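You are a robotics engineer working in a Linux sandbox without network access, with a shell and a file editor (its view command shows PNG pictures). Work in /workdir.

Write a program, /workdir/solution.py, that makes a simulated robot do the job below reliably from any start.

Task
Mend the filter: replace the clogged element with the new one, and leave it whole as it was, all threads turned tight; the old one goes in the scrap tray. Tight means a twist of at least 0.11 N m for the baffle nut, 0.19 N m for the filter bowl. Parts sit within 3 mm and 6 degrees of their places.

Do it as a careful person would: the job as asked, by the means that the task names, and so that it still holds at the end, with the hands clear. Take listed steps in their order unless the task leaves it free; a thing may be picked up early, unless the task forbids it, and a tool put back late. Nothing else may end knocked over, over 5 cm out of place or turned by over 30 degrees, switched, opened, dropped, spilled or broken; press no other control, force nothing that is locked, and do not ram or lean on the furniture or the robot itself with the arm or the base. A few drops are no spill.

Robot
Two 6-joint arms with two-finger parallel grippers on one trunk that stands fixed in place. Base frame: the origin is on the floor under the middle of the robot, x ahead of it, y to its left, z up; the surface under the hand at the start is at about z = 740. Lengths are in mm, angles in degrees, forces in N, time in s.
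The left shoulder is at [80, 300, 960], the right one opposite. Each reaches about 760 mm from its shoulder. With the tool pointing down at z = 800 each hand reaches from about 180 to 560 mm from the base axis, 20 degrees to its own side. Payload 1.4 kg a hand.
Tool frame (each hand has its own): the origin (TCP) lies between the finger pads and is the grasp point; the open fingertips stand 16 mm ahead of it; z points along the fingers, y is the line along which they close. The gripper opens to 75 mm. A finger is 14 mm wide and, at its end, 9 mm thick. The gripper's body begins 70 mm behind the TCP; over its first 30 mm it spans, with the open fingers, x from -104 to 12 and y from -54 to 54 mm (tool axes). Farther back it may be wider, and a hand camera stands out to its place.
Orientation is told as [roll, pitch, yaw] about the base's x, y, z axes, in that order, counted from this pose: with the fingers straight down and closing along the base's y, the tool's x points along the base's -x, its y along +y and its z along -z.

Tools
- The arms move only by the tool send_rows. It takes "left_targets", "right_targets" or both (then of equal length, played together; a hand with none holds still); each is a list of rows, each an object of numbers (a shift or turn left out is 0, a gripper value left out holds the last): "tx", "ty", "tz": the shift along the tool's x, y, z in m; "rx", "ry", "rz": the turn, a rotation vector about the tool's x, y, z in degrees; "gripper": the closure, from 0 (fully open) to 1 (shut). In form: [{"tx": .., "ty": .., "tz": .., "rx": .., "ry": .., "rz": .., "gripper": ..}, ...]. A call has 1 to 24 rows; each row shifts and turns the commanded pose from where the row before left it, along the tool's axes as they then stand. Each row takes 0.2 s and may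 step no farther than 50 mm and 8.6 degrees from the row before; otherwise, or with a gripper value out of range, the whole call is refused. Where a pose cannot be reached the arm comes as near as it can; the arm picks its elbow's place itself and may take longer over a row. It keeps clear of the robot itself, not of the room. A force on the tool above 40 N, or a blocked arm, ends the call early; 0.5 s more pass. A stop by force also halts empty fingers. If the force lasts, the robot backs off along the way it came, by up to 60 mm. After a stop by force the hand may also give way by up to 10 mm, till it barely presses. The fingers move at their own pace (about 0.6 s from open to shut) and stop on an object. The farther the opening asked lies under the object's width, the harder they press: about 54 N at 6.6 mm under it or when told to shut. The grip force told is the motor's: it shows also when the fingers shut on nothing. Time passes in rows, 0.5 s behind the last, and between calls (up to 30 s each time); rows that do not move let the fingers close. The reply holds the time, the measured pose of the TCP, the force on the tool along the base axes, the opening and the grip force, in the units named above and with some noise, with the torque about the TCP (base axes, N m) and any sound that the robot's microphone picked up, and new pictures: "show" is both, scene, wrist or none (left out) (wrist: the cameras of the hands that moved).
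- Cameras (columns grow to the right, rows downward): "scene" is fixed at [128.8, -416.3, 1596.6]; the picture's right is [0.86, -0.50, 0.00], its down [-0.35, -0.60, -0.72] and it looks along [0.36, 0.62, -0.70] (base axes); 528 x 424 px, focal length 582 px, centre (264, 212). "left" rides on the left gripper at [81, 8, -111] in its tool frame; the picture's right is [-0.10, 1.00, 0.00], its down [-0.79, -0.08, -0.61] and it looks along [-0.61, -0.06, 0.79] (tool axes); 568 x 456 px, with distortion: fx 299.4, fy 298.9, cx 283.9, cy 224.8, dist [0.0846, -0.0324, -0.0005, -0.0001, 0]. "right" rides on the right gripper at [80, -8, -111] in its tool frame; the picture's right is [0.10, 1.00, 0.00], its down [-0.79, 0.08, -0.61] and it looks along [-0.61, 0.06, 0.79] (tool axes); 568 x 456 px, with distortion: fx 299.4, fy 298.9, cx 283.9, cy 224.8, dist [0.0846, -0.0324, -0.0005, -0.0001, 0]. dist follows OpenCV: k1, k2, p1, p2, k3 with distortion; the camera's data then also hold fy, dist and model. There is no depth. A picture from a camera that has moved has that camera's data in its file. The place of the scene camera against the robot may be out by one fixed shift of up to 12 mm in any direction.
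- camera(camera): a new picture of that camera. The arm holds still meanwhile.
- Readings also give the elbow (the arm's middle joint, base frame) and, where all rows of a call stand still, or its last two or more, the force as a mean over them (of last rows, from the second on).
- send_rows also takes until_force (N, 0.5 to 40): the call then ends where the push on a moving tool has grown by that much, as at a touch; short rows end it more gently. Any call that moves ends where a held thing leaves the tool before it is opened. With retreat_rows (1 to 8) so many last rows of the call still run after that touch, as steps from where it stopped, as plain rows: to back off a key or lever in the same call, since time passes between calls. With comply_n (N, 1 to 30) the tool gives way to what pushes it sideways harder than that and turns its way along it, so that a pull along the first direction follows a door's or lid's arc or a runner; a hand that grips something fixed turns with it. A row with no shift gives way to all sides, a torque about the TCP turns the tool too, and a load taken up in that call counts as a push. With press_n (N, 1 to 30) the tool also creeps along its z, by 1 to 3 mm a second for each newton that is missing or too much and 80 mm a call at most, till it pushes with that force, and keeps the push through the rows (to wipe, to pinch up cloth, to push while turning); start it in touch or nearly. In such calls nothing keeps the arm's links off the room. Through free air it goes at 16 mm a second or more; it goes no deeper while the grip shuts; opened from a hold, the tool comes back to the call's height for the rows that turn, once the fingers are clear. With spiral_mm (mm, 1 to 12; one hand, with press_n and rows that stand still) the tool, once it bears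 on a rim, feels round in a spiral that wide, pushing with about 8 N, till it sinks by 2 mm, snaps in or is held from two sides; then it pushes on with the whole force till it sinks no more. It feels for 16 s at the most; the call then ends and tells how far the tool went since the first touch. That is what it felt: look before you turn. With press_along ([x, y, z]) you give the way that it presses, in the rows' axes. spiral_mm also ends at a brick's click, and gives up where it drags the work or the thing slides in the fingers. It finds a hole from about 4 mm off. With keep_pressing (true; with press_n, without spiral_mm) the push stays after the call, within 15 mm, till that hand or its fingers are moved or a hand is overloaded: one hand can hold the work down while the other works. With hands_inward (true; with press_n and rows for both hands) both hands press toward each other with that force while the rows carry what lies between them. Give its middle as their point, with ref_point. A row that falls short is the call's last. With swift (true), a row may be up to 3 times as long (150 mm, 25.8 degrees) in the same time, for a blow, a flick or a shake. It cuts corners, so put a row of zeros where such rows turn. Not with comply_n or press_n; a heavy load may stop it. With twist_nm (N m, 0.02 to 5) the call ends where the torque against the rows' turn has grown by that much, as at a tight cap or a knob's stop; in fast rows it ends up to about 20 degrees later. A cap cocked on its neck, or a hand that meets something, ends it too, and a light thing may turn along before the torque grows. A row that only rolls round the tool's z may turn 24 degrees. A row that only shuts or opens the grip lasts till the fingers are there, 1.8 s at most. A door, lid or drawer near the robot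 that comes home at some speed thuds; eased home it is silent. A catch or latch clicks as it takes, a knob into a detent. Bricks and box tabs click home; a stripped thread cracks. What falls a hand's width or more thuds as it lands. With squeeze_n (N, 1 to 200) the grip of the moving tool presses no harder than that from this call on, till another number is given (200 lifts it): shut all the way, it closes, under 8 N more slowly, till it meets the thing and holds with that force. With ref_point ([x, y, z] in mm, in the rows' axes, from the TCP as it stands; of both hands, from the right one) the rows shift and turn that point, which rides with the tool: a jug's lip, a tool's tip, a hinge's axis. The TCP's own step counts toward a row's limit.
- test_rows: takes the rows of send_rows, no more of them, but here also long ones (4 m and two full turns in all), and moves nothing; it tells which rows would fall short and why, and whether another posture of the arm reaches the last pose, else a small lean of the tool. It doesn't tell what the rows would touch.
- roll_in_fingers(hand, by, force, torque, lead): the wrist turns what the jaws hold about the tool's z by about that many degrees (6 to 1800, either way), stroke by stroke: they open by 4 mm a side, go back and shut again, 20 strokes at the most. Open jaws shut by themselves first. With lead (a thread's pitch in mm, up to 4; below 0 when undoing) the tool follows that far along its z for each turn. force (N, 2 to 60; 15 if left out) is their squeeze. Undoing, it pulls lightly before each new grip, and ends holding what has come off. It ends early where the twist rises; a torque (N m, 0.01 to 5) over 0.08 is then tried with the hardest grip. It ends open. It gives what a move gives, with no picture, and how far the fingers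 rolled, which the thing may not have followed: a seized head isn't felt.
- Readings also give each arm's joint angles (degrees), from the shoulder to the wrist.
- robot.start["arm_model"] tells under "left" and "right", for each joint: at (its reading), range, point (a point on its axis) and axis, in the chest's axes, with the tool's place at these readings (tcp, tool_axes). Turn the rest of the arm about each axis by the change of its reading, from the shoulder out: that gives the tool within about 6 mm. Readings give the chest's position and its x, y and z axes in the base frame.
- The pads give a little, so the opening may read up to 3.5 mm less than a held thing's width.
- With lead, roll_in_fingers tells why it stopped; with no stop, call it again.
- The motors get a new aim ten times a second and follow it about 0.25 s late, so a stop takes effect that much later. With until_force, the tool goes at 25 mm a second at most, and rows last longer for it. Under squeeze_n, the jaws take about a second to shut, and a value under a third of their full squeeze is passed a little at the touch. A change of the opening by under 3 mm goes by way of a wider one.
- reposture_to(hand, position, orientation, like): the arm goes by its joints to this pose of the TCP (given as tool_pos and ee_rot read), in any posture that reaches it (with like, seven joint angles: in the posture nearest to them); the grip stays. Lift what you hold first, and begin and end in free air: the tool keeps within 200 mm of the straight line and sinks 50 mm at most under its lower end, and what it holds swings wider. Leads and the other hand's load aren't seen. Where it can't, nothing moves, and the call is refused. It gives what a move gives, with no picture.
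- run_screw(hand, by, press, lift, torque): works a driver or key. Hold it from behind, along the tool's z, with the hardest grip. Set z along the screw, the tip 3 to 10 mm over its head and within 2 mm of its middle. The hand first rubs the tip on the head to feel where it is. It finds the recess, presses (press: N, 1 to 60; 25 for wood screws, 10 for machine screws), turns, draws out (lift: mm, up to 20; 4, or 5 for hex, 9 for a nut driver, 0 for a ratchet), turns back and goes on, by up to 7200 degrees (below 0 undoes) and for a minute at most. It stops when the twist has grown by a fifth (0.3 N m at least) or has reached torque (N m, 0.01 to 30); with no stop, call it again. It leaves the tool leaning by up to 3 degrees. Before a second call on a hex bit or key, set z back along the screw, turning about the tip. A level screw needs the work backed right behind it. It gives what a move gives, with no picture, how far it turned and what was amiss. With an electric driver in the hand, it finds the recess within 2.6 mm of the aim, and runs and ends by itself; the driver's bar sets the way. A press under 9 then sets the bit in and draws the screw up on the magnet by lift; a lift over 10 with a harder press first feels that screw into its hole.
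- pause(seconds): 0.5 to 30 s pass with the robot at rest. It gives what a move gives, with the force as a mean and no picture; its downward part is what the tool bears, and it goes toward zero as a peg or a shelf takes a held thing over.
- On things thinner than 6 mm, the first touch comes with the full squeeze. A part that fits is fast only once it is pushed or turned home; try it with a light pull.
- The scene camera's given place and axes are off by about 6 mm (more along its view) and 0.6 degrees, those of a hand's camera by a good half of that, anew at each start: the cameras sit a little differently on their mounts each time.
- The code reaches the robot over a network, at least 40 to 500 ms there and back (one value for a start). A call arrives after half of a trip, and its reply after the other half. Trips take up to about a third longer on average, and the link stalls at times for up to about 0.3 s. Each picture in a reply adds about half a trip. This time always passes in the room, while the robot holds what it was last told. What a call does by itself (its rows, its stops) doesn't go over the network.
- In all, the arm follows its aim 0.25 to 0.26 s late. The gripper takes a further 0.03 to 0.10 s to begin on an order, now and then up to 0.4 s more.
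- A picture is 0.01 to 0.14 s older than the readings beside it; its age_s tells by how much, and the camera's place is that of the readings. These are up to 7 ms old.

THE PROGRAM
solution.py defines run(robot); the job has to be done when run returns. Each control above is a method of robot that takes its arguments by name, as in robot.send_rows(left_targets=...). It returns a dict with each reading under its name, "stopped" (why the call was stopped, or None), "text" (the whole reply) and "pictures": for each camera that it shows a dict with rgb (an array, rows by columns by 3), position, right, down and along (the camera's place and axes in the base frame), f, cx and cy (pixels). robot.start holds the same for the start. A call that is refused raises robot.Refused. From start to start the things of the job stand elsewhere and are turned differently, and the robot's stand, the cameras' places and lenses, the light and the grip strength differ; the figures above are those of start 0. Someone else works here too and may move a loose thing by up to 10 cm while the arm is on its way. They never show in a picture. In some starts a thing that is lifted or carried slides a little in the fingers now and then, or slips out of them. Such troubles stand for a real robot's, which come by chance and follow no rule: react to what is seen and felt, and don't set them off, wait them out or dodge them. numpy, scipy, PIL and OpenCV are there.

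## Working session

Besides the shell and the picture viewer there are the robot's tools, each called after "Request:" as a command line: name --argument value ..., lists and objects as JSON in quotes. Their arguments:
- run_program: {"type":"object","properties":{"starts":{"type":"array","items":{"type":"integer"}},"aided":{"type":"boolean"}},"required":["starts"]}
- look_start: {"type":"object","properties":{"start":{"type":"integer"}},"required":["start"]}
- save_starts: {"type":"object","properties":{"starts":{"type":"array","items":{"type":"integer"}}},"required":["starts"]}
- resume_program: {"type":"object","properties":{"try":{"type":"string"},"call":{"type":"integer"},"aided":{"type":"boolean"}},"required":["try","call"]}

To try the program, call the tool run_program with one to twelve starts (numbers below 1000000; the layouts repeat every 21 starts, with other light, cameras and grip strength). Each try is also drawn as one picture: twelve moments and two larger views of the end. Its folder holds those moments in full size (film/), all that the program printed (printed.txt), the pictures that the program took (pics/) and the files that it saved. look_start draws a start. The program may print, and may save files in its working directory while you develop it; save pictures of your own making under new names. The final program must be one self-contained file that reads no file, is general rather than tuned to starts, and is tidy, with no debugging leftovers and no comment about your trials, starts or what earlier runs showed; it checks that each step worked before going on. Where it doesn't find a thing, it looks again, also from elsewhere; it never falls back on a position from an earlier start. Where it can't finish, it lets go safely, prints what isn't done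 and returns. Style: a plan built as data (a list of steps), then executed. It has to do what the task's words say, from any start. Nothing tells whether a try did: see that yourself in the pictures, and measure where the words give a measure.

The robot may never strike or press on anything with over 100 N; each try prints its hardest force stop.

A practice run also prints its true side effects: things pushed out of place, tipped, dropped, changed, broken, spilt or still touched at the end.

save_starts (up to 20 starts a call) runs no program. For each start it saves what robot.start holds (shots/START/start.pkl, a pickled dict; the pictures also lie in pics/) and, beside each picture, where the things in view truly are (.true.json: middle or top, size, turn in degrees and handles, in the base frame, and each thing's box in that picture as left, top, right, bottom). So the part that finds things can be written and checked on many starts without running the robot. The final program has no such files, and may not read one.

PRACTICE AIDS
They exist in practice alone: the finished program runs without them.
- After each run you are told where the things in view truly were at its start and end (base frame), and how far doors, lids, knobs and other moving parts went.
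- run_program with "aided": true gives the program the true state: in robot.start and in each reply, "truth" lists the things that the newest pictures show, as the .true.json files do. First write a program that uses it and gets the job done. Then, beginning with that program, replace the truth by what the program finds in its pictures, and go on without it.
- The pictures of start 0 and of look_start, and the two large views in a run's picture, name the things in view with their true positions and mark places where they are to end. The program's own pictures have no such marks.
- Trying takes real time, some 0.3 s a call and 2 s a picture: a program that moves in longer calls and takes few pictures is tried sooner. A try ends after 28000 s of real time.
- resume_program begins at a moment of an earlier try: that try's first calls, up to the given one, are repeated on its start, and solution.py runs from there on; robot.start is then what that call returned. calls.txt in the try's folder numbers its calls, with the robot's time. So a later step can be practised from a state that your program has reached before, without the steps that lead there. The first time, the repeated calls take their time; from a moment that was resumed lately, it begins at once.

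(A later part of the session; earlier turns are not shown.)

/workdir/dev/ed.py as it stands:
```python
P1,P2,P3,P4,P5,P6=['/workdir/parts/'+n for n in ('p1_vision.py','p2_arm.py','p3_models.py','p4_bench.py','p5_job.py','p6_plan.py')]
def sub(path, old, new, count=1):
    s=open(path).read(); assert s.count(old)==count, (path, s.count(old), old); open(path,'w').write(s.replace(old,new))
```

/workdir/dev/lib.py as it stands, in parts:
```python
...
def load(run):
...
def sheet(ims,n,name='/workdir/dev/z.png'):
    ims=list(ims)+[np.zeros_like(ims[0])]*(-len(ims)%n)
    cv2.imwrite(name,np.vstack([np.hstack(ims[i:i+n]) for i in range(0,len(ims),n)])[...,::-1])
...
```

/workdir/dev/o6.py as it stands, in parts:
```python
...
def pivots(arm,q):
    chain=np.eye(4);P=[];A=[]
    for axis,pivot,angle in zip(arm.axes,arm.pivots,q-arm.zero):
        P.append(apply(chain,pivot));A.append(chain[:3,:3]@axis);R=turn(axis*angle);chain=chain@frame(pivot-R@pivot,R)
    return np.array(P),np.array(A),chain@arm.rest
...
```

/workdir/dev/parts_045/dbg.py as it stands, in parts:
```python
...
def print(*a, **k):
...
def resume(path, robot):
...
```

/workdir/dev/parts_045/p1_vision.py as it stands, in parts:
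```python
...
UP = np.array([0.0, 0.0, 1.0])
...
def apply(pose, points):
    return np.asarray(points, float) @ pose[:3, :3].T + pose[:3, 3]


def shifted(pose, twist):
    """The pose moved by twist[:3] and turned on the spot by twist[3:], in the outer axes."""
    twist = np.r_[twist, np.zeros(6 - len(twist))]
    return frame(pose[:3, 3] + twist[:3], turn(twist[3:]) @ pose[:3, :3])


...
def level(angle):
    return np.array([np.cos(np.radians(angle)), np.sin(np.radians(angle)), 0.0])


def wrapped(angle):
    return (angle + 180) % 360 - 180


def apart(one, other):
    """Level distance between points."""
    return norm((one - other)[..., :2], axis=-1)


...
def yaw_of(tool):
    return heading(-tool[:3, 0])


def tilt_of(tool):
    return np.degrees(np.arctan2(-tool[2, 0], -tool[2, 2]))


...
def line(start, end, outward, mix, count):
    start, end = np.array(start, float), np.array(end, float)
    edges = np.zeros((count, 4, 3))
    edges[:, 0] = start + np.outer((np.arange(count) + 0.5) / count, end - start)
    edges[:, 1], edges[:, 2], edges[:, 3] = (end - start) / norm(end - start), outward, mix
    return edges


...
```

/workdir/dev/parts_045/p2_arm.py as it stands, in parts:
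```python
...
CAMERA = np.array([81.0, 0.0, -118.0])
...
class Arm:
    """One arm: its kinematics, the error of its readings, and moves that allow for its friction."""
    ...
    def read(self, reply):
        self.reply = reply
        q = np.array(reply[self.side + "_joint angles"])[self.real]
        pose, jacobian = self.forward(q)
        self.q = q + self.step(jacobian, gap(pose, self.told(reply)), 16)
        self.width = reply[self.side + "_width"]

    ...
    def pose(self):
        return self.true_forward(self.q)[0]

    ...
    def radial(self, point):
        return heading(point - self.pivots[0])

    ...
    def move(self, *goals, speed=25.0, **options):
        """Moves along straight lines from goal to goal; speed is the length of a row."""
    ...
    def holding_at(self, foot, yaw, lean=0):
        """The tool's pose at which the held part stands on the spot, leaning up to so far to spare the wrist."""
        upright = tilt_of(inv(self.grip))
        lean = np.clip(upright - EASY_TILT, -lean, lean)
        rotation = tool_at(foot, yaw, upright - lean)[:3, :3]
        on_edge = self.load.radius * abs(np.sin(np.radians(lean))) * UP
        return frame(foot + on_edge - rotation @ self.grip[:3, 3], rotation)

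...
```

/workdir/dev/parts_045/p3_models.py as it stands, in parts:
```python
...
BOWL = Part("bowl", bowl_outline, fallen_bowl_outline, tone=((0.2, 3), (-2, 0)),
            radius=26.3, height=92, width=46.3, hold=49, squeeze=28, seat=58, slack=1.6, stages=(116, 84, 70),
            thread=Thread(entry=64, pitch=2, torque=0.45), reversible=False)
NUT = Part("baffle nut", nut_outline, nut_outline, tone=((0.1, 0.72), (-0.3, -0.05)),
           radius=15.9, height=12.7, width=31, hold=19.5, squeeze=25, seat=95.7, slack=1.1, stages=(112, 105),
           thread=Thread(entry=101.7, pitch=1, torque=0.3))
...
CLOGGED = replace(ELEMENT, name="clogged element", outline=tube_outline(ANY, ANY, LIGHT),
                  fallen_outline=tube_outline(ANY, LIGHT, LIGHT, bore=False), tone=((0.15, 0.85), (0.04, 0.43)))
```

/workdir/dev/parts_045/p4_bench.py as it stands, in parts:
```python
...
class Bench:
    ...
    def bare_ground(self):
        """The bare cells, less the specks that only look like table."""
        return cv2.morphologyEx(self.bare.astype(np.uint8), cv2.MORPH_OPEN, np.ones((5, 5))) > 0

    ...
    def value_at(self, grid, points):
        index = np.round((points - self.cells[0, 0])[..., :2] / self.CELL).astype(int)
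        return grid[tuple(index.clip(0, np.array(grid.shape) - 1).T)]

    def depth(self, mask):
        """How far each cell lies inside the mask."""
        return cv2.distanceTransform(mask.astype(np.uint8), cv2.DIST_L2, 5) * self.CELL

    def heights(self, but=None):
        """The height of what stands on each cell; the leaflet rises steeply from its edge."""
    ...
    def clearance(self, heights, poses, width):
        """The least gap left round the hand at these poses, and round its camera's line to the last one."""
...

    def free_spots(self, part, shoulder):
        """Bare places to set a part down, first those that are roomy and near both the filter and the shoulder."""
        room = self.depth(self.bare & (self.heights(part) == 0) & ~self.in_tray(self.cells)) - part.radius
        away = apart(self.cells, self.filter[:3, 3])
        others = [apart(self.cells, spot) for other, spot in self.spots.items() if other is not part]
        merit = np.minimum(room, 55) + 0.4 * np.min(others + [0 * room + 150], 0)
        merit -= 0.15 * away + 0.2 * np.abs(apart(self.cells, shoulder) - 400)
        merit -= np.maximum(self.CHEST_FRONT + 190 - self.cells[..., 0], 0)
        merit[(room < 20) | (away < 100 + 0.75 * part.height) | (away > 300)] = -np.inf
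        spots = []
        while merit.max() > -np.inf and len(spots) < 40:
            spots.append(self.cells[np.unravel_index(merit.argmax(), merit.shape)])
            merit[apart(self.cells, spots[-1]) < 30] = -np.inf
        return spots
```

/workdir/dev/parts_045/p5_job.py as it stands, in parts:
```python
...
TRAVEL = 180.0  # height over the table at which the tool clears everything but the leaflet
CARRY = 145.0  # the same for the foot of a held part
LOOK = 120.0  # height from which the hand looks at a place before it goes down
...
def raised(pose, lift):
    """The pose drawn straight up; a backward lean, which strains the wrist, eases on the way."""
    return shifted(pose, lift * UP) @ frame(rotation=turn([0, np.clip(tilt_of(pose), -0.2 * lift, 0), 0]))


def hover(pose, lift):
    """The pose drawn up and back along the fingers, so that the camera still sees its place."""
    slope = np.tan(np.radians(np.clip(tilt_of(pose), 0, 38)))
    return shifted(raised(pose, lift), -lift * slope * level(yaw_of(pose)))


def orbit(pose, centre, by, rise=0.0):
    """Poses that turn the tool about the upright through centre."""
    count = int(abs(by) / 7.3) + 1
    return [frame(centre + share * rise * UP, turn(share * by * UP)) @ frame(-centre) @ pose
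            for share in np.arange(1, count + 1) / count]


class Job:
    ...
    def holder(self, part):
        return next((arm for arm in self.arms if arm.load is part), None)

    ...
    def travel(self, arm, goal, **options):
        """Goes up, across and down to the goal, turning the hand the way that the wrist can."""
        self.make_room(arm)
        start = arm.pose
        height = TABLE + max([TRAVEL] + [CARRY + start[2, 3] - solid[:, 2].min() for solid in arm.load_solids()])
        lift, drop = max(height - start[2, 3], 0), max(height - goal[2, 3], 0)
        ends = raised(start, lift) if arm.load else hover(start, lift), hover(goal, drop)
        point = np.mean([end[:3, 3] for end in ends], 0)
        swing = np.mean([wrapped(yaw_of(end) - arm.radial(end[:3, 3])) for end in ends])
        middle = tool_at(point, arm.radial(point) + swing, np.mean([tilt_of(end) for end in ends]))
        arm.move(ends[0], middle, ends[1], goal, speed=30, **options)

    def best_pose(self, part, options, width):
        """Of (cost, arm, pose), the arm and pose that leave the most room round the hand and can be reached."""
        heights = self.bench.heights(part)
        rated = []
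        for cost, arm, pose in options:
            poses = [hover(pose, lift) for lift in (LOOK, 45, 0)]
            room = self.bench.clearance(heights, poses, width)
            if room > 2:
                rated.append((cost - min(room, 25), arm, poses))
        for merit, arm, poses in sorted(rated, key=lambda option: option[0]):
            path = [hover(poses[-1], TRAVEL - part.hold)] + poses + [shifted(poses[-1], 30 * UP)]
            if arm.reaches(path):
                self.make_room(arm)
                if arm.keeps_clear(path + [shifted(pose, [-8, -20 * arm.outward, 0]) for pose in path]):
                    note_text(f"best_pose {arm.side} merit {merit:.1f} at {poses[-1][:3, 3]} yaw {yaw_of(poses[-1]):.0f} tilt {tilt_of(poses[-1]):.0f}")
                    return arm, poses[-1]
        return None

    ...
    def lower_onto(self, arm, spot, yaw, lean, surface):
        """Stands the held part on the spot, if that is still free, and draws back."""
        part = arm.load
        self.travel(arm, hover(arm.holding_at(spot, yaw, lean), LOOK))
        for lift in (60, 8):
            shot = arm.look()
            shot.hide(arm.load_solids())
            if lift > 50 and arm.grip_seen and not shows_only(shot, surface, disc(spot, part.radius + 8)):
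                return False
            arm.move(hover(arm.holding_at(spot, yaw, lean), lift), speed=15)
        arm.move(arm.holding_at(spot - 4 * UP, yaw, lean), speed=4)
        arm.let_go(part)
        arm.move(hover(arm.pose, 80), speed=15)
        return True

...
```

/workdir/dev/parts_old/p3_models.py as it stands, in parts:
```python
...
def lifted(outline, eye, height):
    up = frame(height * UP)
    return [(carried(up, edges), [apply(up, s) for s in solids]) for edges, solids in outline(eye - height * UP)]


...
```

```bash
cd /workdir; grep -n "" runs/045_start150/printed.txt; grep -c . runs/045_start150/calls.txt; cat dev/tq.py | head -30; cat dev/summ.py | head -40; cat dev/slides.py
```

```text
1:The filter is mended.
411
exec(open('/workdir/dev/lib.py').read())
import re
for run in sys.argv[1:]:
    d=pickle.load(open(f'/workdir/runs/{run}/log.pkl','rb'))
    marks=[(m[1],float(m[2])) for m in re.finditer(r'=====.* (\d+_\w+) t = ([\d.]+)',open(f'/workdir/runs/{run}/debug.txt').read())]
    for (name,t0),(_,t1) in zip(marks,marks[1:]):
        L=[e for e in d['log'] if t0<e['reply']['time']<=t1]
        if name.endswith('tighten'):
            print(run,name,*[f"{yaw_of(e['pose']):.0f}:{e['reply']['left_ft_torque'][2]:.2f}" for e in L if e['reply']['left_grasp_force']>5][-12:], 'grip',L[-1]['reply']['left_grasp_force'])
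import pickle,json,numpy as np
from PIL import Image
for s in range(40):
    d=pickle.load(open(f'shots/{s}/start.pkl','rb'))
    t=json.load(open(f'shots/{s}/pics/000_scene.true.json'))['things']
    o=f"{s:2d} "
    for th in t:
        if th['name'] in('element','filter bowl','scrap tray','leaflet','baffle nut') and 'centre' in th:
            o+=f"{th['name'][:7]} {[int(x) for x in th['centre']]} {[int(x) for x in th['size']] if th['name']!='leaflet' else ''} {int(th['yaw'])} | "
    print(o)
    print('     ',d['left_tool_pos'],d['right_tool_pos'],d['chest position'],d['pictures']['scene']['position'],d['pictures']['scene']['along'],d['pictures']['scene']['f'],[th['name'] for th in t if th['name'] not in('element','filter bowl','scrap tray','leaflet','baffle nut','clogged element')])
for k in range(2):
  W=Image.new('RGB',(528*4,424*3))
  for i in range(12):
    W.paste(Image.open(f'shots/{k*12+i}/pics/000_scene.png'),(528*(i%4),424*(i//4)))
  W.save(f'dev/m{k}.png')
im=Image.open('shots/0/pics/000_scene.png').crop((200,60,528,400)).resize((328*4,340*4),Image.LANCZOS);im.save('dev/z.png')
import sys;sys.path.insert(0,'/workdir/dev')
from lib import *
for run in sorted(glob.glob('/workdir/runs/'+sys.argv[1]+'/log.pkl')):
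    d=pickle.load(open(run,'rb'));out=[]
    for i,r in enumerate(d['shots']):
        if not 20<r['width']<49: continue
        T=[t for t in r['truth'] or [] if 'centre' in t and t['name'] in ("baffle nut", "filter bowl", "element", "clogged element") and norm(np.array(t['centre'])-r['pose'][:3,3])<45]
        name={0:'element',1:'nut',2:'bowl'}[int(r['width']>27)+int(r['width']>38)]
        T=[t for t in T if name in t['name']]
        if T: out.append(f"{T[0]['name'][:1] if name=='element' else name[0]}{r['pose'][2,3]-T[0]['foot_top_z'][0]:.0f}"+(f"/{T[0]['tilt']}" if T[0]['tilt']>5 else ''))
    print(run.split('/')[-2],*out)
```

```bash
cd /workdir; cat dev/lib.py; cat dev/cp.py | head -30; ls runs/042_start129 | head -60; cat dev/sv.py | head -30
```

```text
import pickle,sys,glob
for f in sorted(glob.glob('/workdir/parts/p*.py'))+['/workdir/parts/dbg.py']: exec(compile(open(f).read(),f,'exec'))
class Fake:
    def __init__(s,start): s.start=start
def start_of(n): return pickle.load(open(f'/workdir/shots/{n}/start.pkl','rb'))
def load(run):
    p=glob.glob(f'/workdir/runs/{run}/log.pkl') or glob.glob(f'/workdir/runs/{run}*/log.pkl')
    d=pickle.load(open(p[0],'rb'))
    b=p[0].replace('log.pkl','shots.bin')
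    if os.path.exists(b):
        f=open(b,'rb')
        for r in d['shots']:
            a,h=pickle.load(f);r['shot']['rgb']=cv2.imdecode(a,-1);r['shot']['hidden']=cv2.imdecode(h,-1)
    return d
def shot_of(rec):
    v=rec['shot'];s=Shot(dict(rgb=v['rgb'],f=v['focal'][0],fy=v['focal'][1],cx=v['centre'][0],cy=v['centre'][1],dist=v['dist'],right=v['pose'][:3,0],down=v['pose'][:3,1],along=v['pose'][:3,2],position=v['pose'][:3,3]));s.hidden=v['hidden'];return s
def draw(rgb,Es,k=3,box=None,txt=''):
    im=cv2.resize((255*(rgb/255)**.7).astype(np.uint8),None,fx=k,fy=k,interpolation=cv2.INTER_CUBIC)
    for uv,col in Es:
        for p in uv:
            if np.abs(p).max()<2000: cv2.circle(im,tuple(np.round(((p+.5)*k-.5)*8).astype(int)),7,col,-1,cv2.LINE_AA,3)
    im=im if box is None else im[int(box[1]*k):int(box[3]*k),int(box[0]*k):int(box[2]*k)].copy()
    cv2.putText(im,txt,(3,14),0,.5,(255,255,0),1);return im
def sheet(ims,n,name='/workdir/dev/z.png'):
    ims=list(ims)+[np.zeros_like(ims[0])]*(-len(ims)%n)
    cv2.imwrite(name,np.vstack([np.hstack(ims[i:i+n]) for i in range(0,len(ims),n)])[...,::-1])
def dots(debug):
    if debug is None: return []
    a,b,g=debug;return [(a[g],(0,255,0)),(a[~g],(255,0,0))]
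CP = "037_start65/cp_2_fetch_68.pkl"
calls.txt
cp_0_choose_worker.pkl
cp_0_find_filter.pkl
cp_0_get_ready.pkl
cp_0_map_bench.pkl
cp_1_set_aside.pkl
cp_1_take_off.pkl
cp_2_set_aside.pkl
cp_2_take_off.pkl
cp_3_fetch.pkl
cp_3_scrap.pkl
cp_3_take_off.pkl
cp_4_fetch.pkl
cp_4_leave_seated.pkl
cp_4_put_on.pkl
cp_4_take_off_misfit.pkl
cp_5_fetch.pkl
cp_5_leave_seated.pkl
cp_5_put_on.pkl
cp_5_run_down.pkl
cp_5_take_off_misfit.pkl
cp_5_tighten.pkl
cp_6_fetch.pkl
cp_6_leave_seated.pkl
cp_6_put_on.pkl
cp_6_run_down.pkl
cp_6_take_off_misfit.pkl
cp_6_tighten.pkl
cp_7_finish.pkl
debug.txt
film
film.png
log.pkl
pics
printed.txt
shots.bin
solution.py
"""sv.py run idx... : sheet of shots with their best fit"""
exec(open('/workdir/dev/lib.py').read())
d=load(sys.argv[1]);ims=[]
for i in map(int,sys.argv[2:]):
    r=d['shots'][i];f=[x for x in r['fits'] if x[0]=='near' and x[2] is not None]
    ims.append(draw(r['shot']['rgb'],dots(max(f,key=lambda x:x[3])[2]) if f else [],1.1,txt=f"#{i} {r['pose'][:3,3].round()}"))
sheet(ims,2)
```

```bash
cd /workdir; cat > dev/maps.py <<'E'
"""maps.py run... : bench maps with parking spots and carry ends"""
exec(open('/workdir/dev/lib.py').read())
ims=[]
for run in sys.argv[1:]:
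    job=resume(f'{run}/cp_3_take_off.pkl',None);b=job.bench
    h=b.heights()
    im=np.zeros(b.bare.shape+(3,),np.uint8);im[b.bare]=(150,120,90);im[h>0]=(90,90,160)
    k=2;im=cv2.resize(im,None,fx=k,fy=k,interpolation=cv2.INTER_NEAREST)
    px=lambda p:(int((p[1]+650)/5*k),int(p[0]/5*k))
    for part,s in b.spots.items(): cv2.circle(im,px(s),int(part.radius/5*k),{'b':(0,0,255),'n':(255,255,255)}[part.name[0]] if part is not NUT else (0,0,0),-1)
    L=pickle.load(open(f'/workdir/runs/{run}/log.pkl','rb'))['log']
    for e in L:
        if 20<e['reply'][e['side']+'_width']<49 and e['pose'][2,3]>850: cv2.circle(im,px(e['pose'][:3,3]),2,(255,0,0) if e['reply'][e['side']+'_width']>40 else (0,255,0),-1)
    im=im[::-1,::-1].copy()[:320,60:460].copy()
    cv2.putText(im,run+' '+str(b.spots[BOWL][:2].round()),(3,14),0,.45,(255,255,0),1);ims.append(im)
sheet(ims,4)
E
python3 dev/maps.py $(cd runs; ls -d 042_*)
```

```text
(no output)
```

View /workdir/dev/z.png

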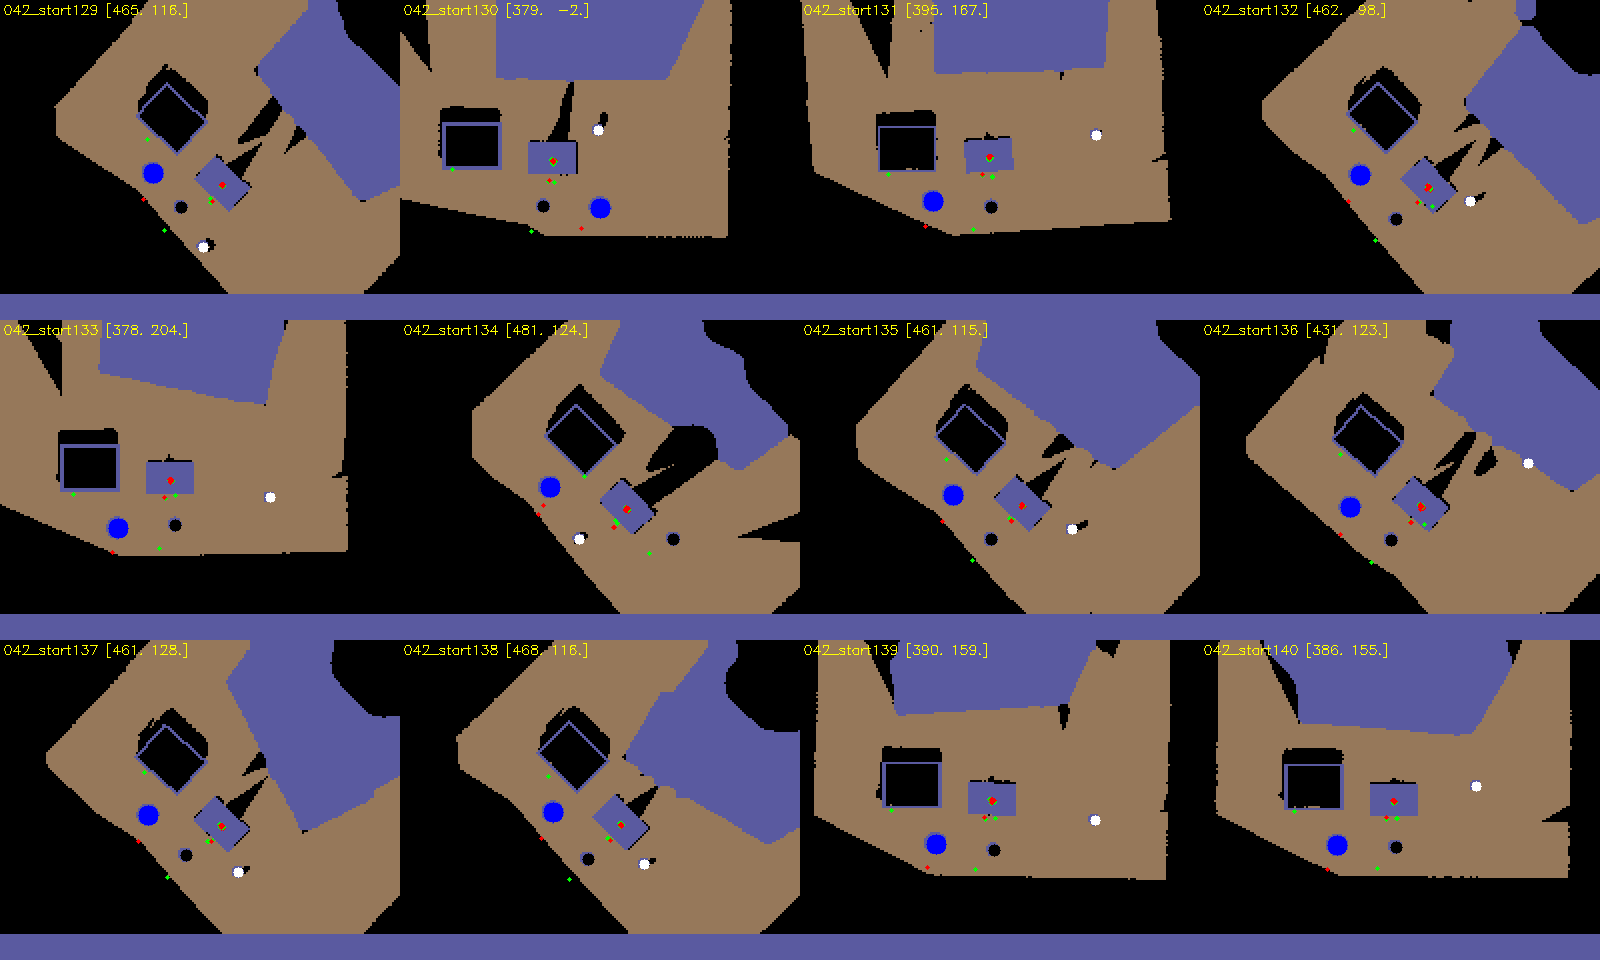

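```bash
cd /workdir; cat dev/ed.py; python3 - <<'E'
exec(open('/workdir/dev/ed.py').read())
sub(P4, '''    def free_spots(self, part, shoulder):
        """Bare places to set a part down, first those that are roomy and near both the filter and the shoulder."""
''', '''    def inland(self):
        """How far each cell lies from the edge of the table, as far as that has been seen."""
        hull = cv2.convexHull(cv2.findNonZero(self.bare_ground().astype(np.uint8)))
        return self.depth(cv2.fillConvexPoly(np.zeros(self.bare.shape, np.uint8), hull, 1))

    def free_spots(self, part, shoulder):
        """Bare places to set a part down: first those that are roomy, far from the table's edge and near at hand."""
''')
sub(P4, '''        merit = np.minimum(room, 55) + 0.4 * np.min(others + [0 * room + 150], 0)
''', '''        merit = np.minimum(room, 55) + 0.4 * np.min(others + [0 * room + 150], 0) + 0.7 * np.minimum(self.inland(), 160)
''')
E
cat > dev/maps2.py <<'E'
"""maps2.py run... : where the bowl and the nut would be parked now"""
exec(open('/workdir/dev/lib.py').read())
ims=[]
Arm.keeps_clear=lambda s,p:True
note_text=lambda t:None
for run in sys.argv[1:]:
    job=resume(f'{run}/cp_1_set_aside.pkl',None);b=job.bench
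    job2=resume(f'{run}/cp_2_set_aside.pkl',None)
    h=b.heights();inl=b.inland()
    im=np.zeros(b.bare.shape+(3,),np.uint8);im[b.bare]=(150,120,90);im[h>0]=(90,90,160)
    k=2;im=cv2.resize(im,None,fx=k,fy=k,interpolation=cv2.INTER_NEAREST)
    px=lambda p:(int((p[1]+650)/5*k),int(p[0]/5*k))
    txt=''
    for part,j in((BOWL,job),(NUT,job2)):
        arm=j.holder(part)
        if arm is None: continue
        j.bench.spots={**j.bench.spots,**b.spots}
        for n,spot in enumerate(j.bench.free_spots(part,arm.pivots[0])):
            r=arm.radial(spot)
            c=j.best_pose(part,[(.05*abs(s),arm,arm.holding_at(spot,r+s,0)) for s in range(-90,91,15)],part.opening)
            if c: break
        b.spots[part]=spot
        room=j.bench.clearance(j.bench.heights(part),[hover(c[1],l) for l in(120,45,0)],part.opening)
        cv2.line(im,px(spot),px(apply(c[1],CAMERA)),(255,255,0),1)
        txt+=f' {part.name[-3:]} n{n} in{b.value_at(inl,spot):.0f} r{room:.0f}'
    for part,s in b.spots.items(): cv2.circle(im,px(s),int(part.radius/5*k),{'b':(0,0,255),'n':(255,255,255)}[part.name[0]] if part is not NUT else (0,0,0),-1)
    im=im[::-1,::-1].copy()[:300,60:460].copy()
    cv2.putText(im,run[-3:]+txt,(3,14),0,.45,(255,255,0),1);ims.append(im)
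sheet(ims,4)
E
python3 dev/maps2.py $(cd runs; ls -d 042_* 041_*)
```

```text
P1,P2,P3,P4,P5,P6=['/workdir/parts/'+n for n in ('p1_vision.py','p2_arm.py','p3_models.py','p4_bench.py','p5_job.py','p6_plan.py')]
def sub(path, old, new, count=1):
    s=open(path).read(); assert s.count(old)==count, (path, s.count(old), old); open(path,'w').write(s.replace(old,new))
```

View /workdir/dev/z.png

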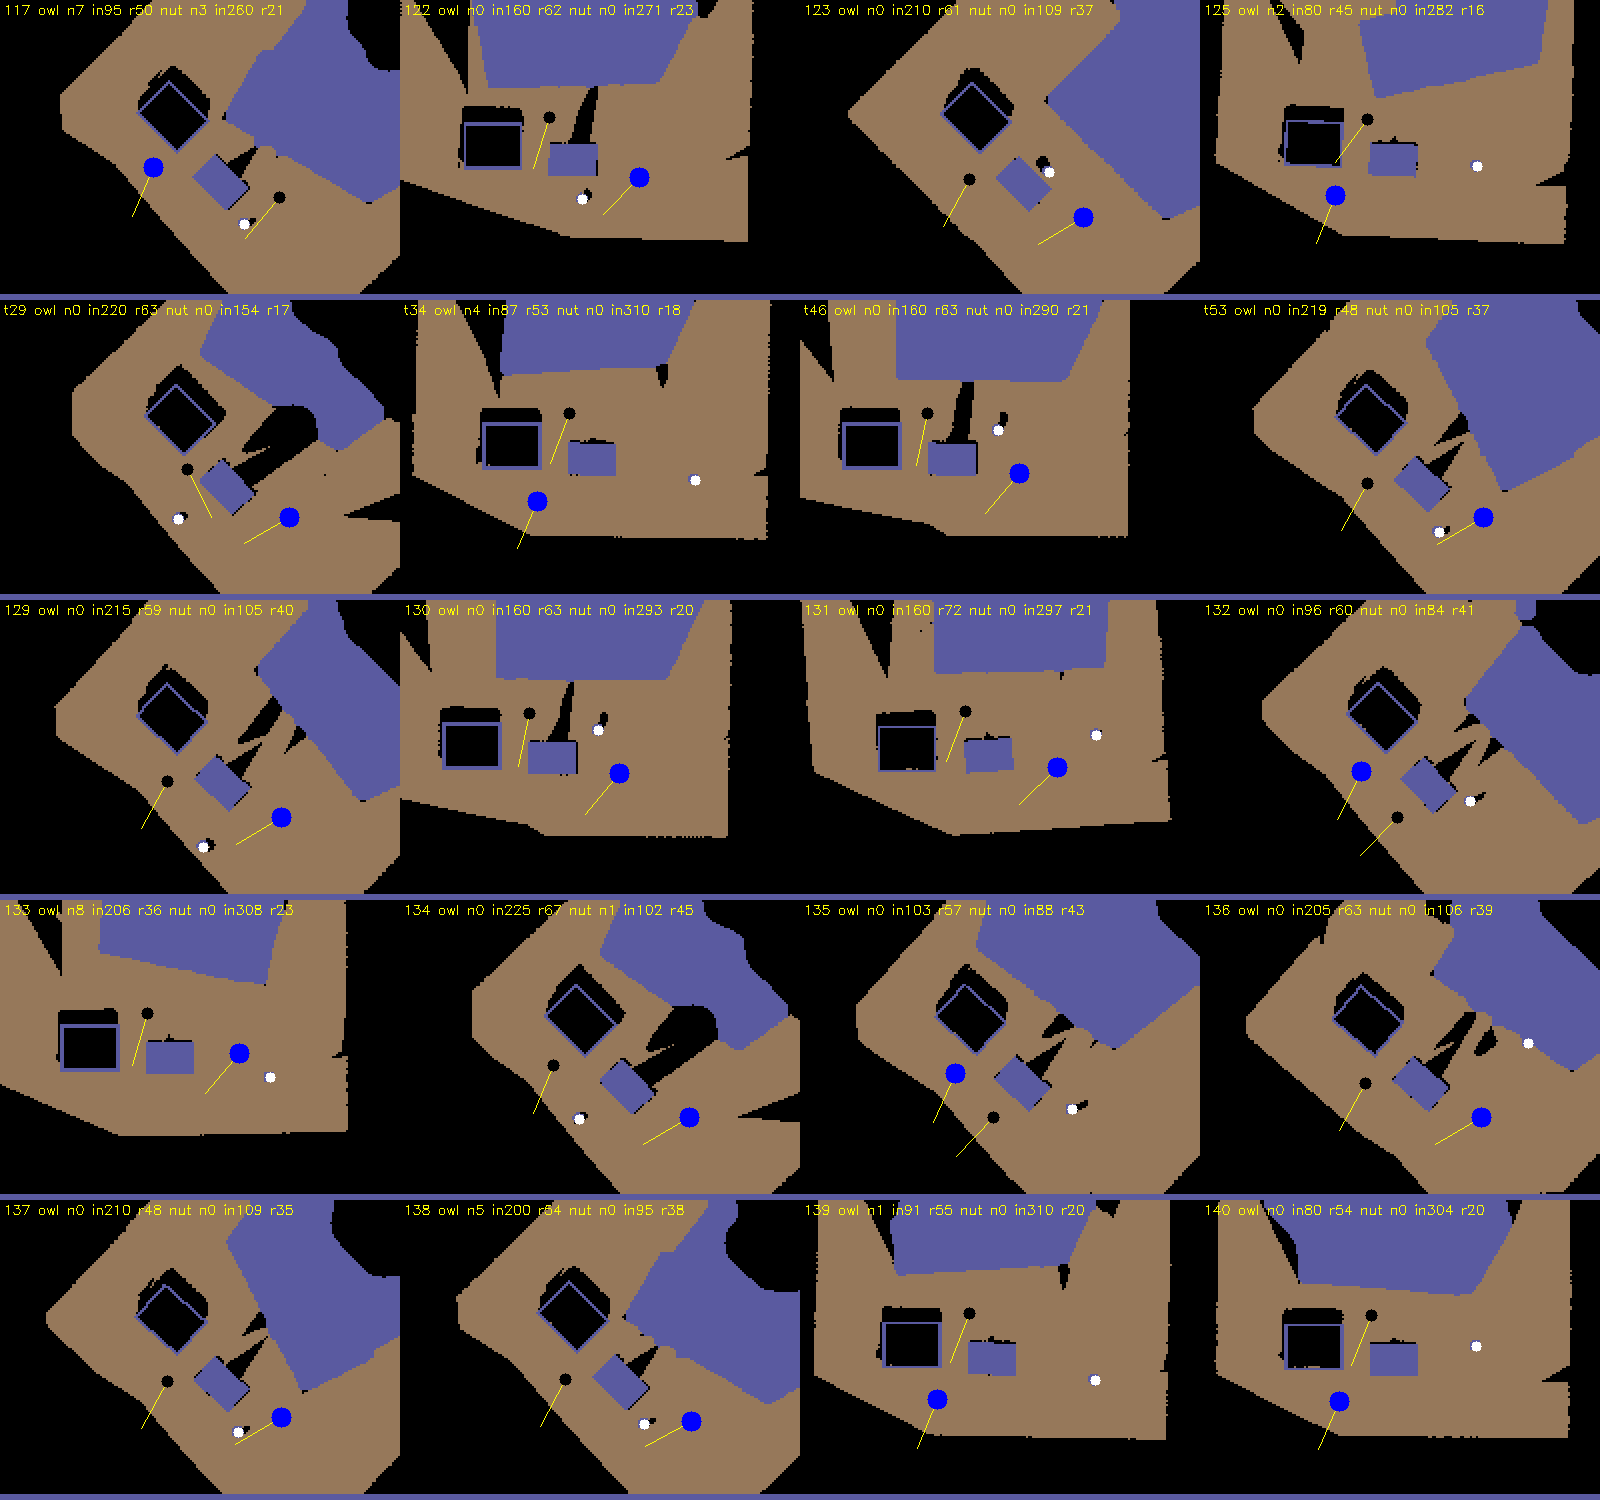

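```bash
cd /workdir; cp dev/parts_045/p4_bench.py parts/p4_bench.py; python3 - <<'E'
exec(open('/workdir/dev/ed.py').read())
sub(P5, '''def orbit(pose, centre, by, rise=0.0):''', '''def overhead(pose, lift):
    """The pose drawn up and only a little back, so that a part that slips out falls on the table."""
    return raised(hover(pose, lift / 4), lift * 3 / 4)


def orbit(pose, centre, by, rise=0.0):''')
sub(P5, '''        ends = raised(start, lift) if arm.load else hover(start, lift), hover(goal, drop)
''', '''        lifted = raised if arm.load else hover
        ends = lifted(start, lift), lifted(goal, drop)
''')
sub(P5, '''        self.travel(arm, hover(arm.holding_at(spot, yaw, lean), LOOK))
''', '''        self.travel(arm, overhead(arm.holding_at(spot, yaw, lean), LOOK + 20 - part.hold))
''')
sub(P5, '''            arm.move(hover(arm.holding_at(spot, yaw, lean), lift), speed=15)
''', '''            arm.move(overhead(arm.holding_at(spot, yaw, lean), lift), speed=15)
''')
sub(P5, '''            path = [hover(poses[-1], TRAVEL - part.hold)] + poses + [shifted(poses[-1], 30 * UP)]
''', '''            top = raised(poses[-1], CARRY) if arm.load else hover(poses[-1], TRAVEL - part.hold)
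            path = [top] + poses + [shifted(poses[-1], 30 * UP)]
''')
E
cat > dev/maps2.py <<'E'
"""maps2.py run... : choices of set-down, old and new"""
exec(open('/workdir/dev/lib.py').read())
Arm.keeps_clear=lambda s,p:True
note_text=lambda t:None
for run in sys.argv[1:]:
    txt=run
    for part,cp,nxt in((BOWL,'1_set_aside','2_take_off'),(NUT,'2_set_aside','3_take_off'),(CLOGGED,'3_scrap',None)):
        j=resume(f'{run}/cp_{cp}.pkl',None);b=j.bench
        arm=j.holder(part)
        if arm is None: continue
        spots=b.free_spots(part,arm.pivots[0]) if nxt else [apply(b.tray, (x, y, z)) for z in (4, 25) for x in (0, -25, 25) for y in (0, -12, 12)]
        for n,spot in enumerate(spots):
            r=arm.radial(spot)
            c=j.best_pose(part,[(.05*abs(s),arm,arm.holding_at(spot,r+s,0)) for s in range(-90,91,15)],part.opening)
            if c: break
        txt+=f' | {part.name[-3:]} n{n} {spot[:2].round()} sw{wrapped(yaw_of(c[1])-r):.0f} tilt{tilt_of(c[1]):.0f}' if c else ' NONE'
    print(txt)
E
python3 dev/maps2.py $(cd runs; ls -d 042_* 041_*)
```

```text
041_start117 | owl n0 [475. 115.] sw0 tilt28 | nut n0 [365.  25.] sw0 tilt30 NONE
041_start122 | owl n0 [415. 215.] sw0 tilt28 | nut n0 [ 375. -105.] sw0 tilt30 | ent n0 [532. 265.] sw-30 tilt30
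041_start123 | owl n0 [450. 110.] sw0 tilt28 | nut n0 [350.   5.] sw0 tilt30 | ent n5 [576.  48.] sw30 tilt31
041_start125 | owl n0 [405. 160.] sw0 tilt27 | nut n0 [385.  10.] sw0 tilt29 | ent n0 [538. 213.] sw-30 tilt30
041_start29 | owl n0 [485. 120.] sw0 tilt28 | nut n0 [ 355. -185.] sw0 tilt29 | ent n0 [598.  47.] sw30 tilt34
041_start34 | owl n0 [390. 150.] sw0 tilt27 | nut n0 [385.   0.] sw0 tilt29 | ent n0 [532. 218.] sw-30 tilt30
041_start46 | owl n0 [385. -10.] sw0 tilt28 | nut n0 [395. 150.] sw0 tilt30 | ent n0 [532. 318.] sw-45 tilt30
041_start53 | owl n0 [465. 110.] sw0 tilt29 | nut n0 [360.  25.] sw0 tilt30 | ent n2 [589.  78.] sw-30 tilt30
042_start129 | owl n0 [470. 110.] sw0 tilt29 | nut n0 [385.  40.] sw0 tilt30 | ent n5 [574.  58.] sw30 tilt31
042_start130 | owl n0 [385. -10.] sw0 tilt30 | nut n0 [390. 135.] sw0 tilt29 | ent n0 [532. 318.] sw-45 tilt31
042_start131 | owl n0 [405. 160.] sw0 tilt29 | nut n0 [385.  15.] sw0 tilt30 | ent n0 [525. 230.] sw-30 tilt30
042_start132 | owl n0 [465.  95.] sw0 tilt30 | nut n0 [355.   5.] sw0 tilt30 | ent n2 [594.  51.] sw-30 tilt30
042_start133 | owl n0 [390. 200.] sw0 tilt29 | nut n0 [390.  55.] sw0 tilt30 | ent n0 [528. 272.] sw-30 tilt30
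042_start134 | owl n0 [485. 120.] sw0 tilt31 | nut n0 [ 355. -185.] sw0 tilt29 | ent n0 [596.  46.] sw30 tilt34
042_start135 | owl n0 [465. 110.] sw0 tilt29 | nut n0 [355.  15.] sw0 tilt30 | ent n5 [573.  61.] sw30 tilt31
042_start136 | owl n0 [435. 115.] sw0 tilt30 | nut n0 [350.  15.] sw0 tilt31 | ent n0 [595.  78.] sw-15 tilt30
042_start137 | owl n0 [465. 120.] sw0 tilt30 | nut n0 [365.  30.] sw0 tilt29 | ent n2 [589.  78.] sw-30 tilt30
042_start138 | owl n0 [475. 115.] sw0 tilt30 | nut n0 [360.  25.] sw0 tilt31 NONE
042_start139 | owl n0 [400. 155.] sw0 tilt29 | nut n0 [380.  10.] sw0 tilt29 | ent n0 [535. 217.] sw-30 tilt31
042_start140 | owl n0 [395. 150.] sw0 tilt29 | nut n0 [385.   5.] sw0 tilt29 | ent n0 [530. 212.] sw-30 tilt31
```

```bash
cd /workdir; sed 's#/workdir/parts/p\*#/workdir/dev/parts_045/p*#' dev/lib.py > dev/lib_old.py; sed 's#dev/lib.py#dev/lib_old.py#' dev/maps2.py > dev/maps3.py; python3 dev/maps3.py $(cd runs; ls -d 042_* 041_*)
```

```text
041_start117 | owl n0 [475. 115.] sw0 tilt28 | nut n0 [365.  25.] sw0 tilt30 | ent n0 [605.  65.] sw-30 tilt30
041_start122 | owl n0 [415. 215.] sw0 tilt28 | nut n0 [ 375. -105.] sw0 tilt30 | ent n0 [532. 265.] sw-30 tilt30
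041_start123 | owl n0 [450. 110.] sw0 tilt28 | nut n0 [350.   5.] sw0 tilt30 | ent n0 [603.  58.] sw30 tilt31
041_start125 | owl n0 [405. 160.] sw0 tilt27 | nut n0 [385.  10.] sw0 tilt29 | ent n0 [538. 213.] sw-30 tilt30
041_start29 | owl n0 [485. 120.] sw0 tilt28 | nut n0 [ 355. -185.] sw0 tilt29 | ent n0 [598.  47.] sw30 tilt34
041_start34 | owl n0 [390. 150.] sw0 tilt27 | nut n0 [385.   0.] sw0 tilt29 | ent n0 [532. 218.] sw-30 tilt30
041_start46 | owl n0 [385. -10.] sw0 tilt28 | nut n0 [395. 150.] sw0 tilt30 | ent n0 [532. 318.] sw-45 tilt30
041_start53 | owl n0 [465. 110.] sw0 tilt29 | nut n0 [360.  25.] sw0 tilt30 | ent n0 [598.  70.] sw-45 tilt30
042_start129 | owl n0 [470. 110.] sw0 tilt29 | nut n0 [385.  40.] sw0 tilt30 | ent n0 [600.  68.] sw-30 tilt31
042_start130 | owl n0 [385. -10.] sw0 tilt30 | nut n0 [390. 135.] sw0 tilt29 | ent n0 [532. 318.] sw-45 tilt31
042_start131 | owl n0 [405. 160.] sw0 tilt29 | nut n0 [385.  15.] sw0 tilt30 | ent n0 [525. 230.] sw-30 tilt30
042_start132 | owl n0 [465.  95.] sw0 tilt30 | nut n0 [355.   5.] sw0 tilt30 | ent n0 [602.  42.] sw-45 tilt30
042_start133 | owl n0 [390. 200.] sw0 tilt29 | nut n0 [390.  55.] sw0 tilt30 | ent n0 [528. 272.] sw-30 tilt30
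042_start134 | owl n0 [485. 120.] sw0 tilt31 | nut n0 [ 355. -185.] sw0 tilt29 | ent n0 [596.  46.] sw30 tilt34
042_start135 | owl n0 [465. 110.] sw0 tilt29 | nut n0 [355.  15.] sw0 tilt30 | ent n0 [599.  71.] sw-30 tilt31
042_start136 | owl n0 [435. 115.] sw0 tilt30 | nut n0 [350.  15.] sw0 tilt31 | ent n0 [595.  78.] sw-45 tilt30
042_start137 | owl n0 [465. 120.] sw0 tilt30 | nut n0 [365.  30.] sw0 tilt29 | ent n0 [598.  70.] sw-45 tilt30
042_start138 | owl n0 [475. 115.] sw0 tilt30 | nut n0 [360.  25.] sw0 tilt31 | ent n0 [605.  65.] sw-30 tilt31
042_start139 | owl n0 [400. 155.] sw0 tilt29 | nut n0 [380.  10.] sw0 tilt29 | ent n0 [535. 217.] sw-30 tilt31
042_start140 | owl n0 [395. 150.] sw0 tilt29 | nut n0 [385.   5.] sw0 tilt29 | ent n0 [530. 212.] sw-30 tilt31
```

```bash
cd /workdir; cp dev/parts_045/p5_job.py parts/p5_job.py; python3 - <<'E'
exec(open('/workdir/dev/ed.py').read())
sub(P5, '''def hover(pose, lift):
    """The pose drawn up and back along the fingers, so that the camera still sees its place."""
    slope = np.tan(np.radians(np.clip(tilt_of(pose), 0, 38)))
    return shifted(raised(pose, lift), -lift * slope * level(yaw_of(pose)))
''', '''def hover(pose, lift, back=1.0):
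    """The pose drawn up and back along the fingers, so that the camera still sees its place."""
    slope = back * np.tan(np.radians(np.clip(tilt_of(pose), 0, 38)))
    return shifted(raised(pose, lift), -lift * slope * level(yaw_of(pose)))


def approach(arm, pose, lift):
    """A pose on the way down. A held part is kept away from the table's edge, as far as the arm's reach allows."""
    stretch = np.interp(apart(pose[:3, 3], arm.pivots[0]), (490, 550), (0.25, 1))
    return hover(pose, lift, stretch if arm.load else 1)
''')
sub(P5, '''        ends = raised(start, lift) if arm.load else hover(start, lift), hover(goal, drop)
''', '''        ends = raised(start, lift) if arm.load else hover(start, lift), approach(arm, goal, drop)
''')
sub(P5, '''        self.travel(arm, hover(arm.holding_at(spot, yaw, lean), LOOK))
''', '''        self.travel(arm, approach(arm, arm.holding_at(spot, yaw, lean), LOOK + 20 - part.hold))
''')
sub(P5, '''            arm.move(hover(arm.holding_at(spot, yaw, lean), lift), speed=15)
''', '''            arm.move(approach(arm, arm.holding_at(spot, yaw, lean), lift), speed=15)
''')
sub(P5, '''            path = [hover(poses[-1], TRAVEL - part.hold)] + poses + [shifted(poses[-1], 30 * UP)]
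''', '''            path = [approach(arm, poses[-1], TRAVEL - part.hold)] + poses + [shifted(poses[-1], 30 * UP)]
''')
E
python3 dev/maps2.py $(cd runs; ls -d 042_* 041_*)
```

```text
041_start117 | owl n0 [475. 115.] sw0 tilt28 | nut n0 [365.  25.] sw0 tilt30 | ent n0 [605.  65.] sw-30 tilt30
041_start122 | owl n0 [415. 215.] sw0 tilt28 | nut n0 [ 375. -105.] sw0 tilt30 | ent n0 [532. 265.] sw-30 tilt30
041_start123 | owl n0 [450. 110.] sw0 tilt28 | nut n0 [350.   5.] sw0 tilt30 | ent n0 [603.  58.] sw30 tilt31
041_start125 | owl n0 [405. 160.] sw0 tilt27 | nut n0 [385.  10.] sw0 tilt29 | ent n0 [538. 213.] sw-30 tilt30
041_start29 | owl n0 [485. 120.] sw0 tilt28 | nut n0 [ 355. -185.] sw0 tilt29 | ent n0 [598.  47.] sw30 tilt34
041_start34 | owl n0 [390. 150.] sw0 tilt27 | nut n0 [385.   0.] sw0 tilt29 | ent n0 [532. 218.] sw-30 tilt30
041_start46 | owl n0 [385. -10.] sw0 tilt28 | nut n0 [395. 150.] sw0 tilt30 | ent n0 [532. 318.] sw-45 tilt30
041_start53 | owl n0 [465. 110.] sw0 tilt29 | nut n0 [360.  25.] sw0 tilt30 | ent n0 [598.  70.] sw-45 tilt30
042_start129 | owl n0 [470. 110.] sw0 tilt29 | nut n0 [385.  40.] sw0 tilt30 | ent n0 [600.  68.] sw-30 tilt31
042_start130 | owl n0 [385. -10.] sw0 tilt30 | nut n0 [390. 135.] sw0 tilt29 | ent n0 [532. 318.] sw-45 tilt31
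042_start131 | owl n0 [405. 160.] sw0 tilt29 | nut n0 [385.  15.] sw0 tilt30 | ent n0 [525. 230.] sw-30 tilt30
042_start132 | owl n0 [465.  95.] sw0 tilt30 | nut n0 [355.   5.] sw0 tilt30 | ent n0 [602.  42.] sw-45 tilt30
042_start133 | owl n0 [390. 200.] sw0 tilt29 | nut n0 [390.  55.] sw0 tilt30 | ent n0 [528. 272.] sw-30 tilt30
042_start134 | owl n0 [485. 120.] sw0 tilt31 | nut n0 [ 355. -185.] sw0 tilt29 | ent n0 [596.  46.] sw30 tilt34
042_start135 | owl n0 [465. 110.] sw0 tilt29 | nut n0 [355.  15.] sw0 tilt30 | ent n0 [599.  71.] sw-30 tilt31
042_start136 | owl n0 [435. 115.] sw0 tilt30 | nut n0 [350.  15.] sw0 tilt31 | ent n0 [595.  78.] sw-45 tilt30
042_start137 | owl n0 [465. 120.] sw0 tilt30 | nut n0 [365.  30.] sw0 tilt29 | ent n0 [598.  70.] sw-45 tilt30
042_start138 | owl n0 [475. 115.] sw0 tilt30 | nut n0 [360.  25.] sw0 tilt31 | ent n0 [605.  65.] sw-30 tilt31
042_start139 | owl n0 [400. 155.] sw0 tilt29 | nut n0 [380.  10.] sw0 tilt29 | ent n0 [535. 217.] sw-30 tilt31
042_start140 | owl n0 [395. 150.] sw0 tilt29 | nut n0 [385.   5.] sw0 tilt29 | ent n0 [530. 212.] sw-30 tilt31
```

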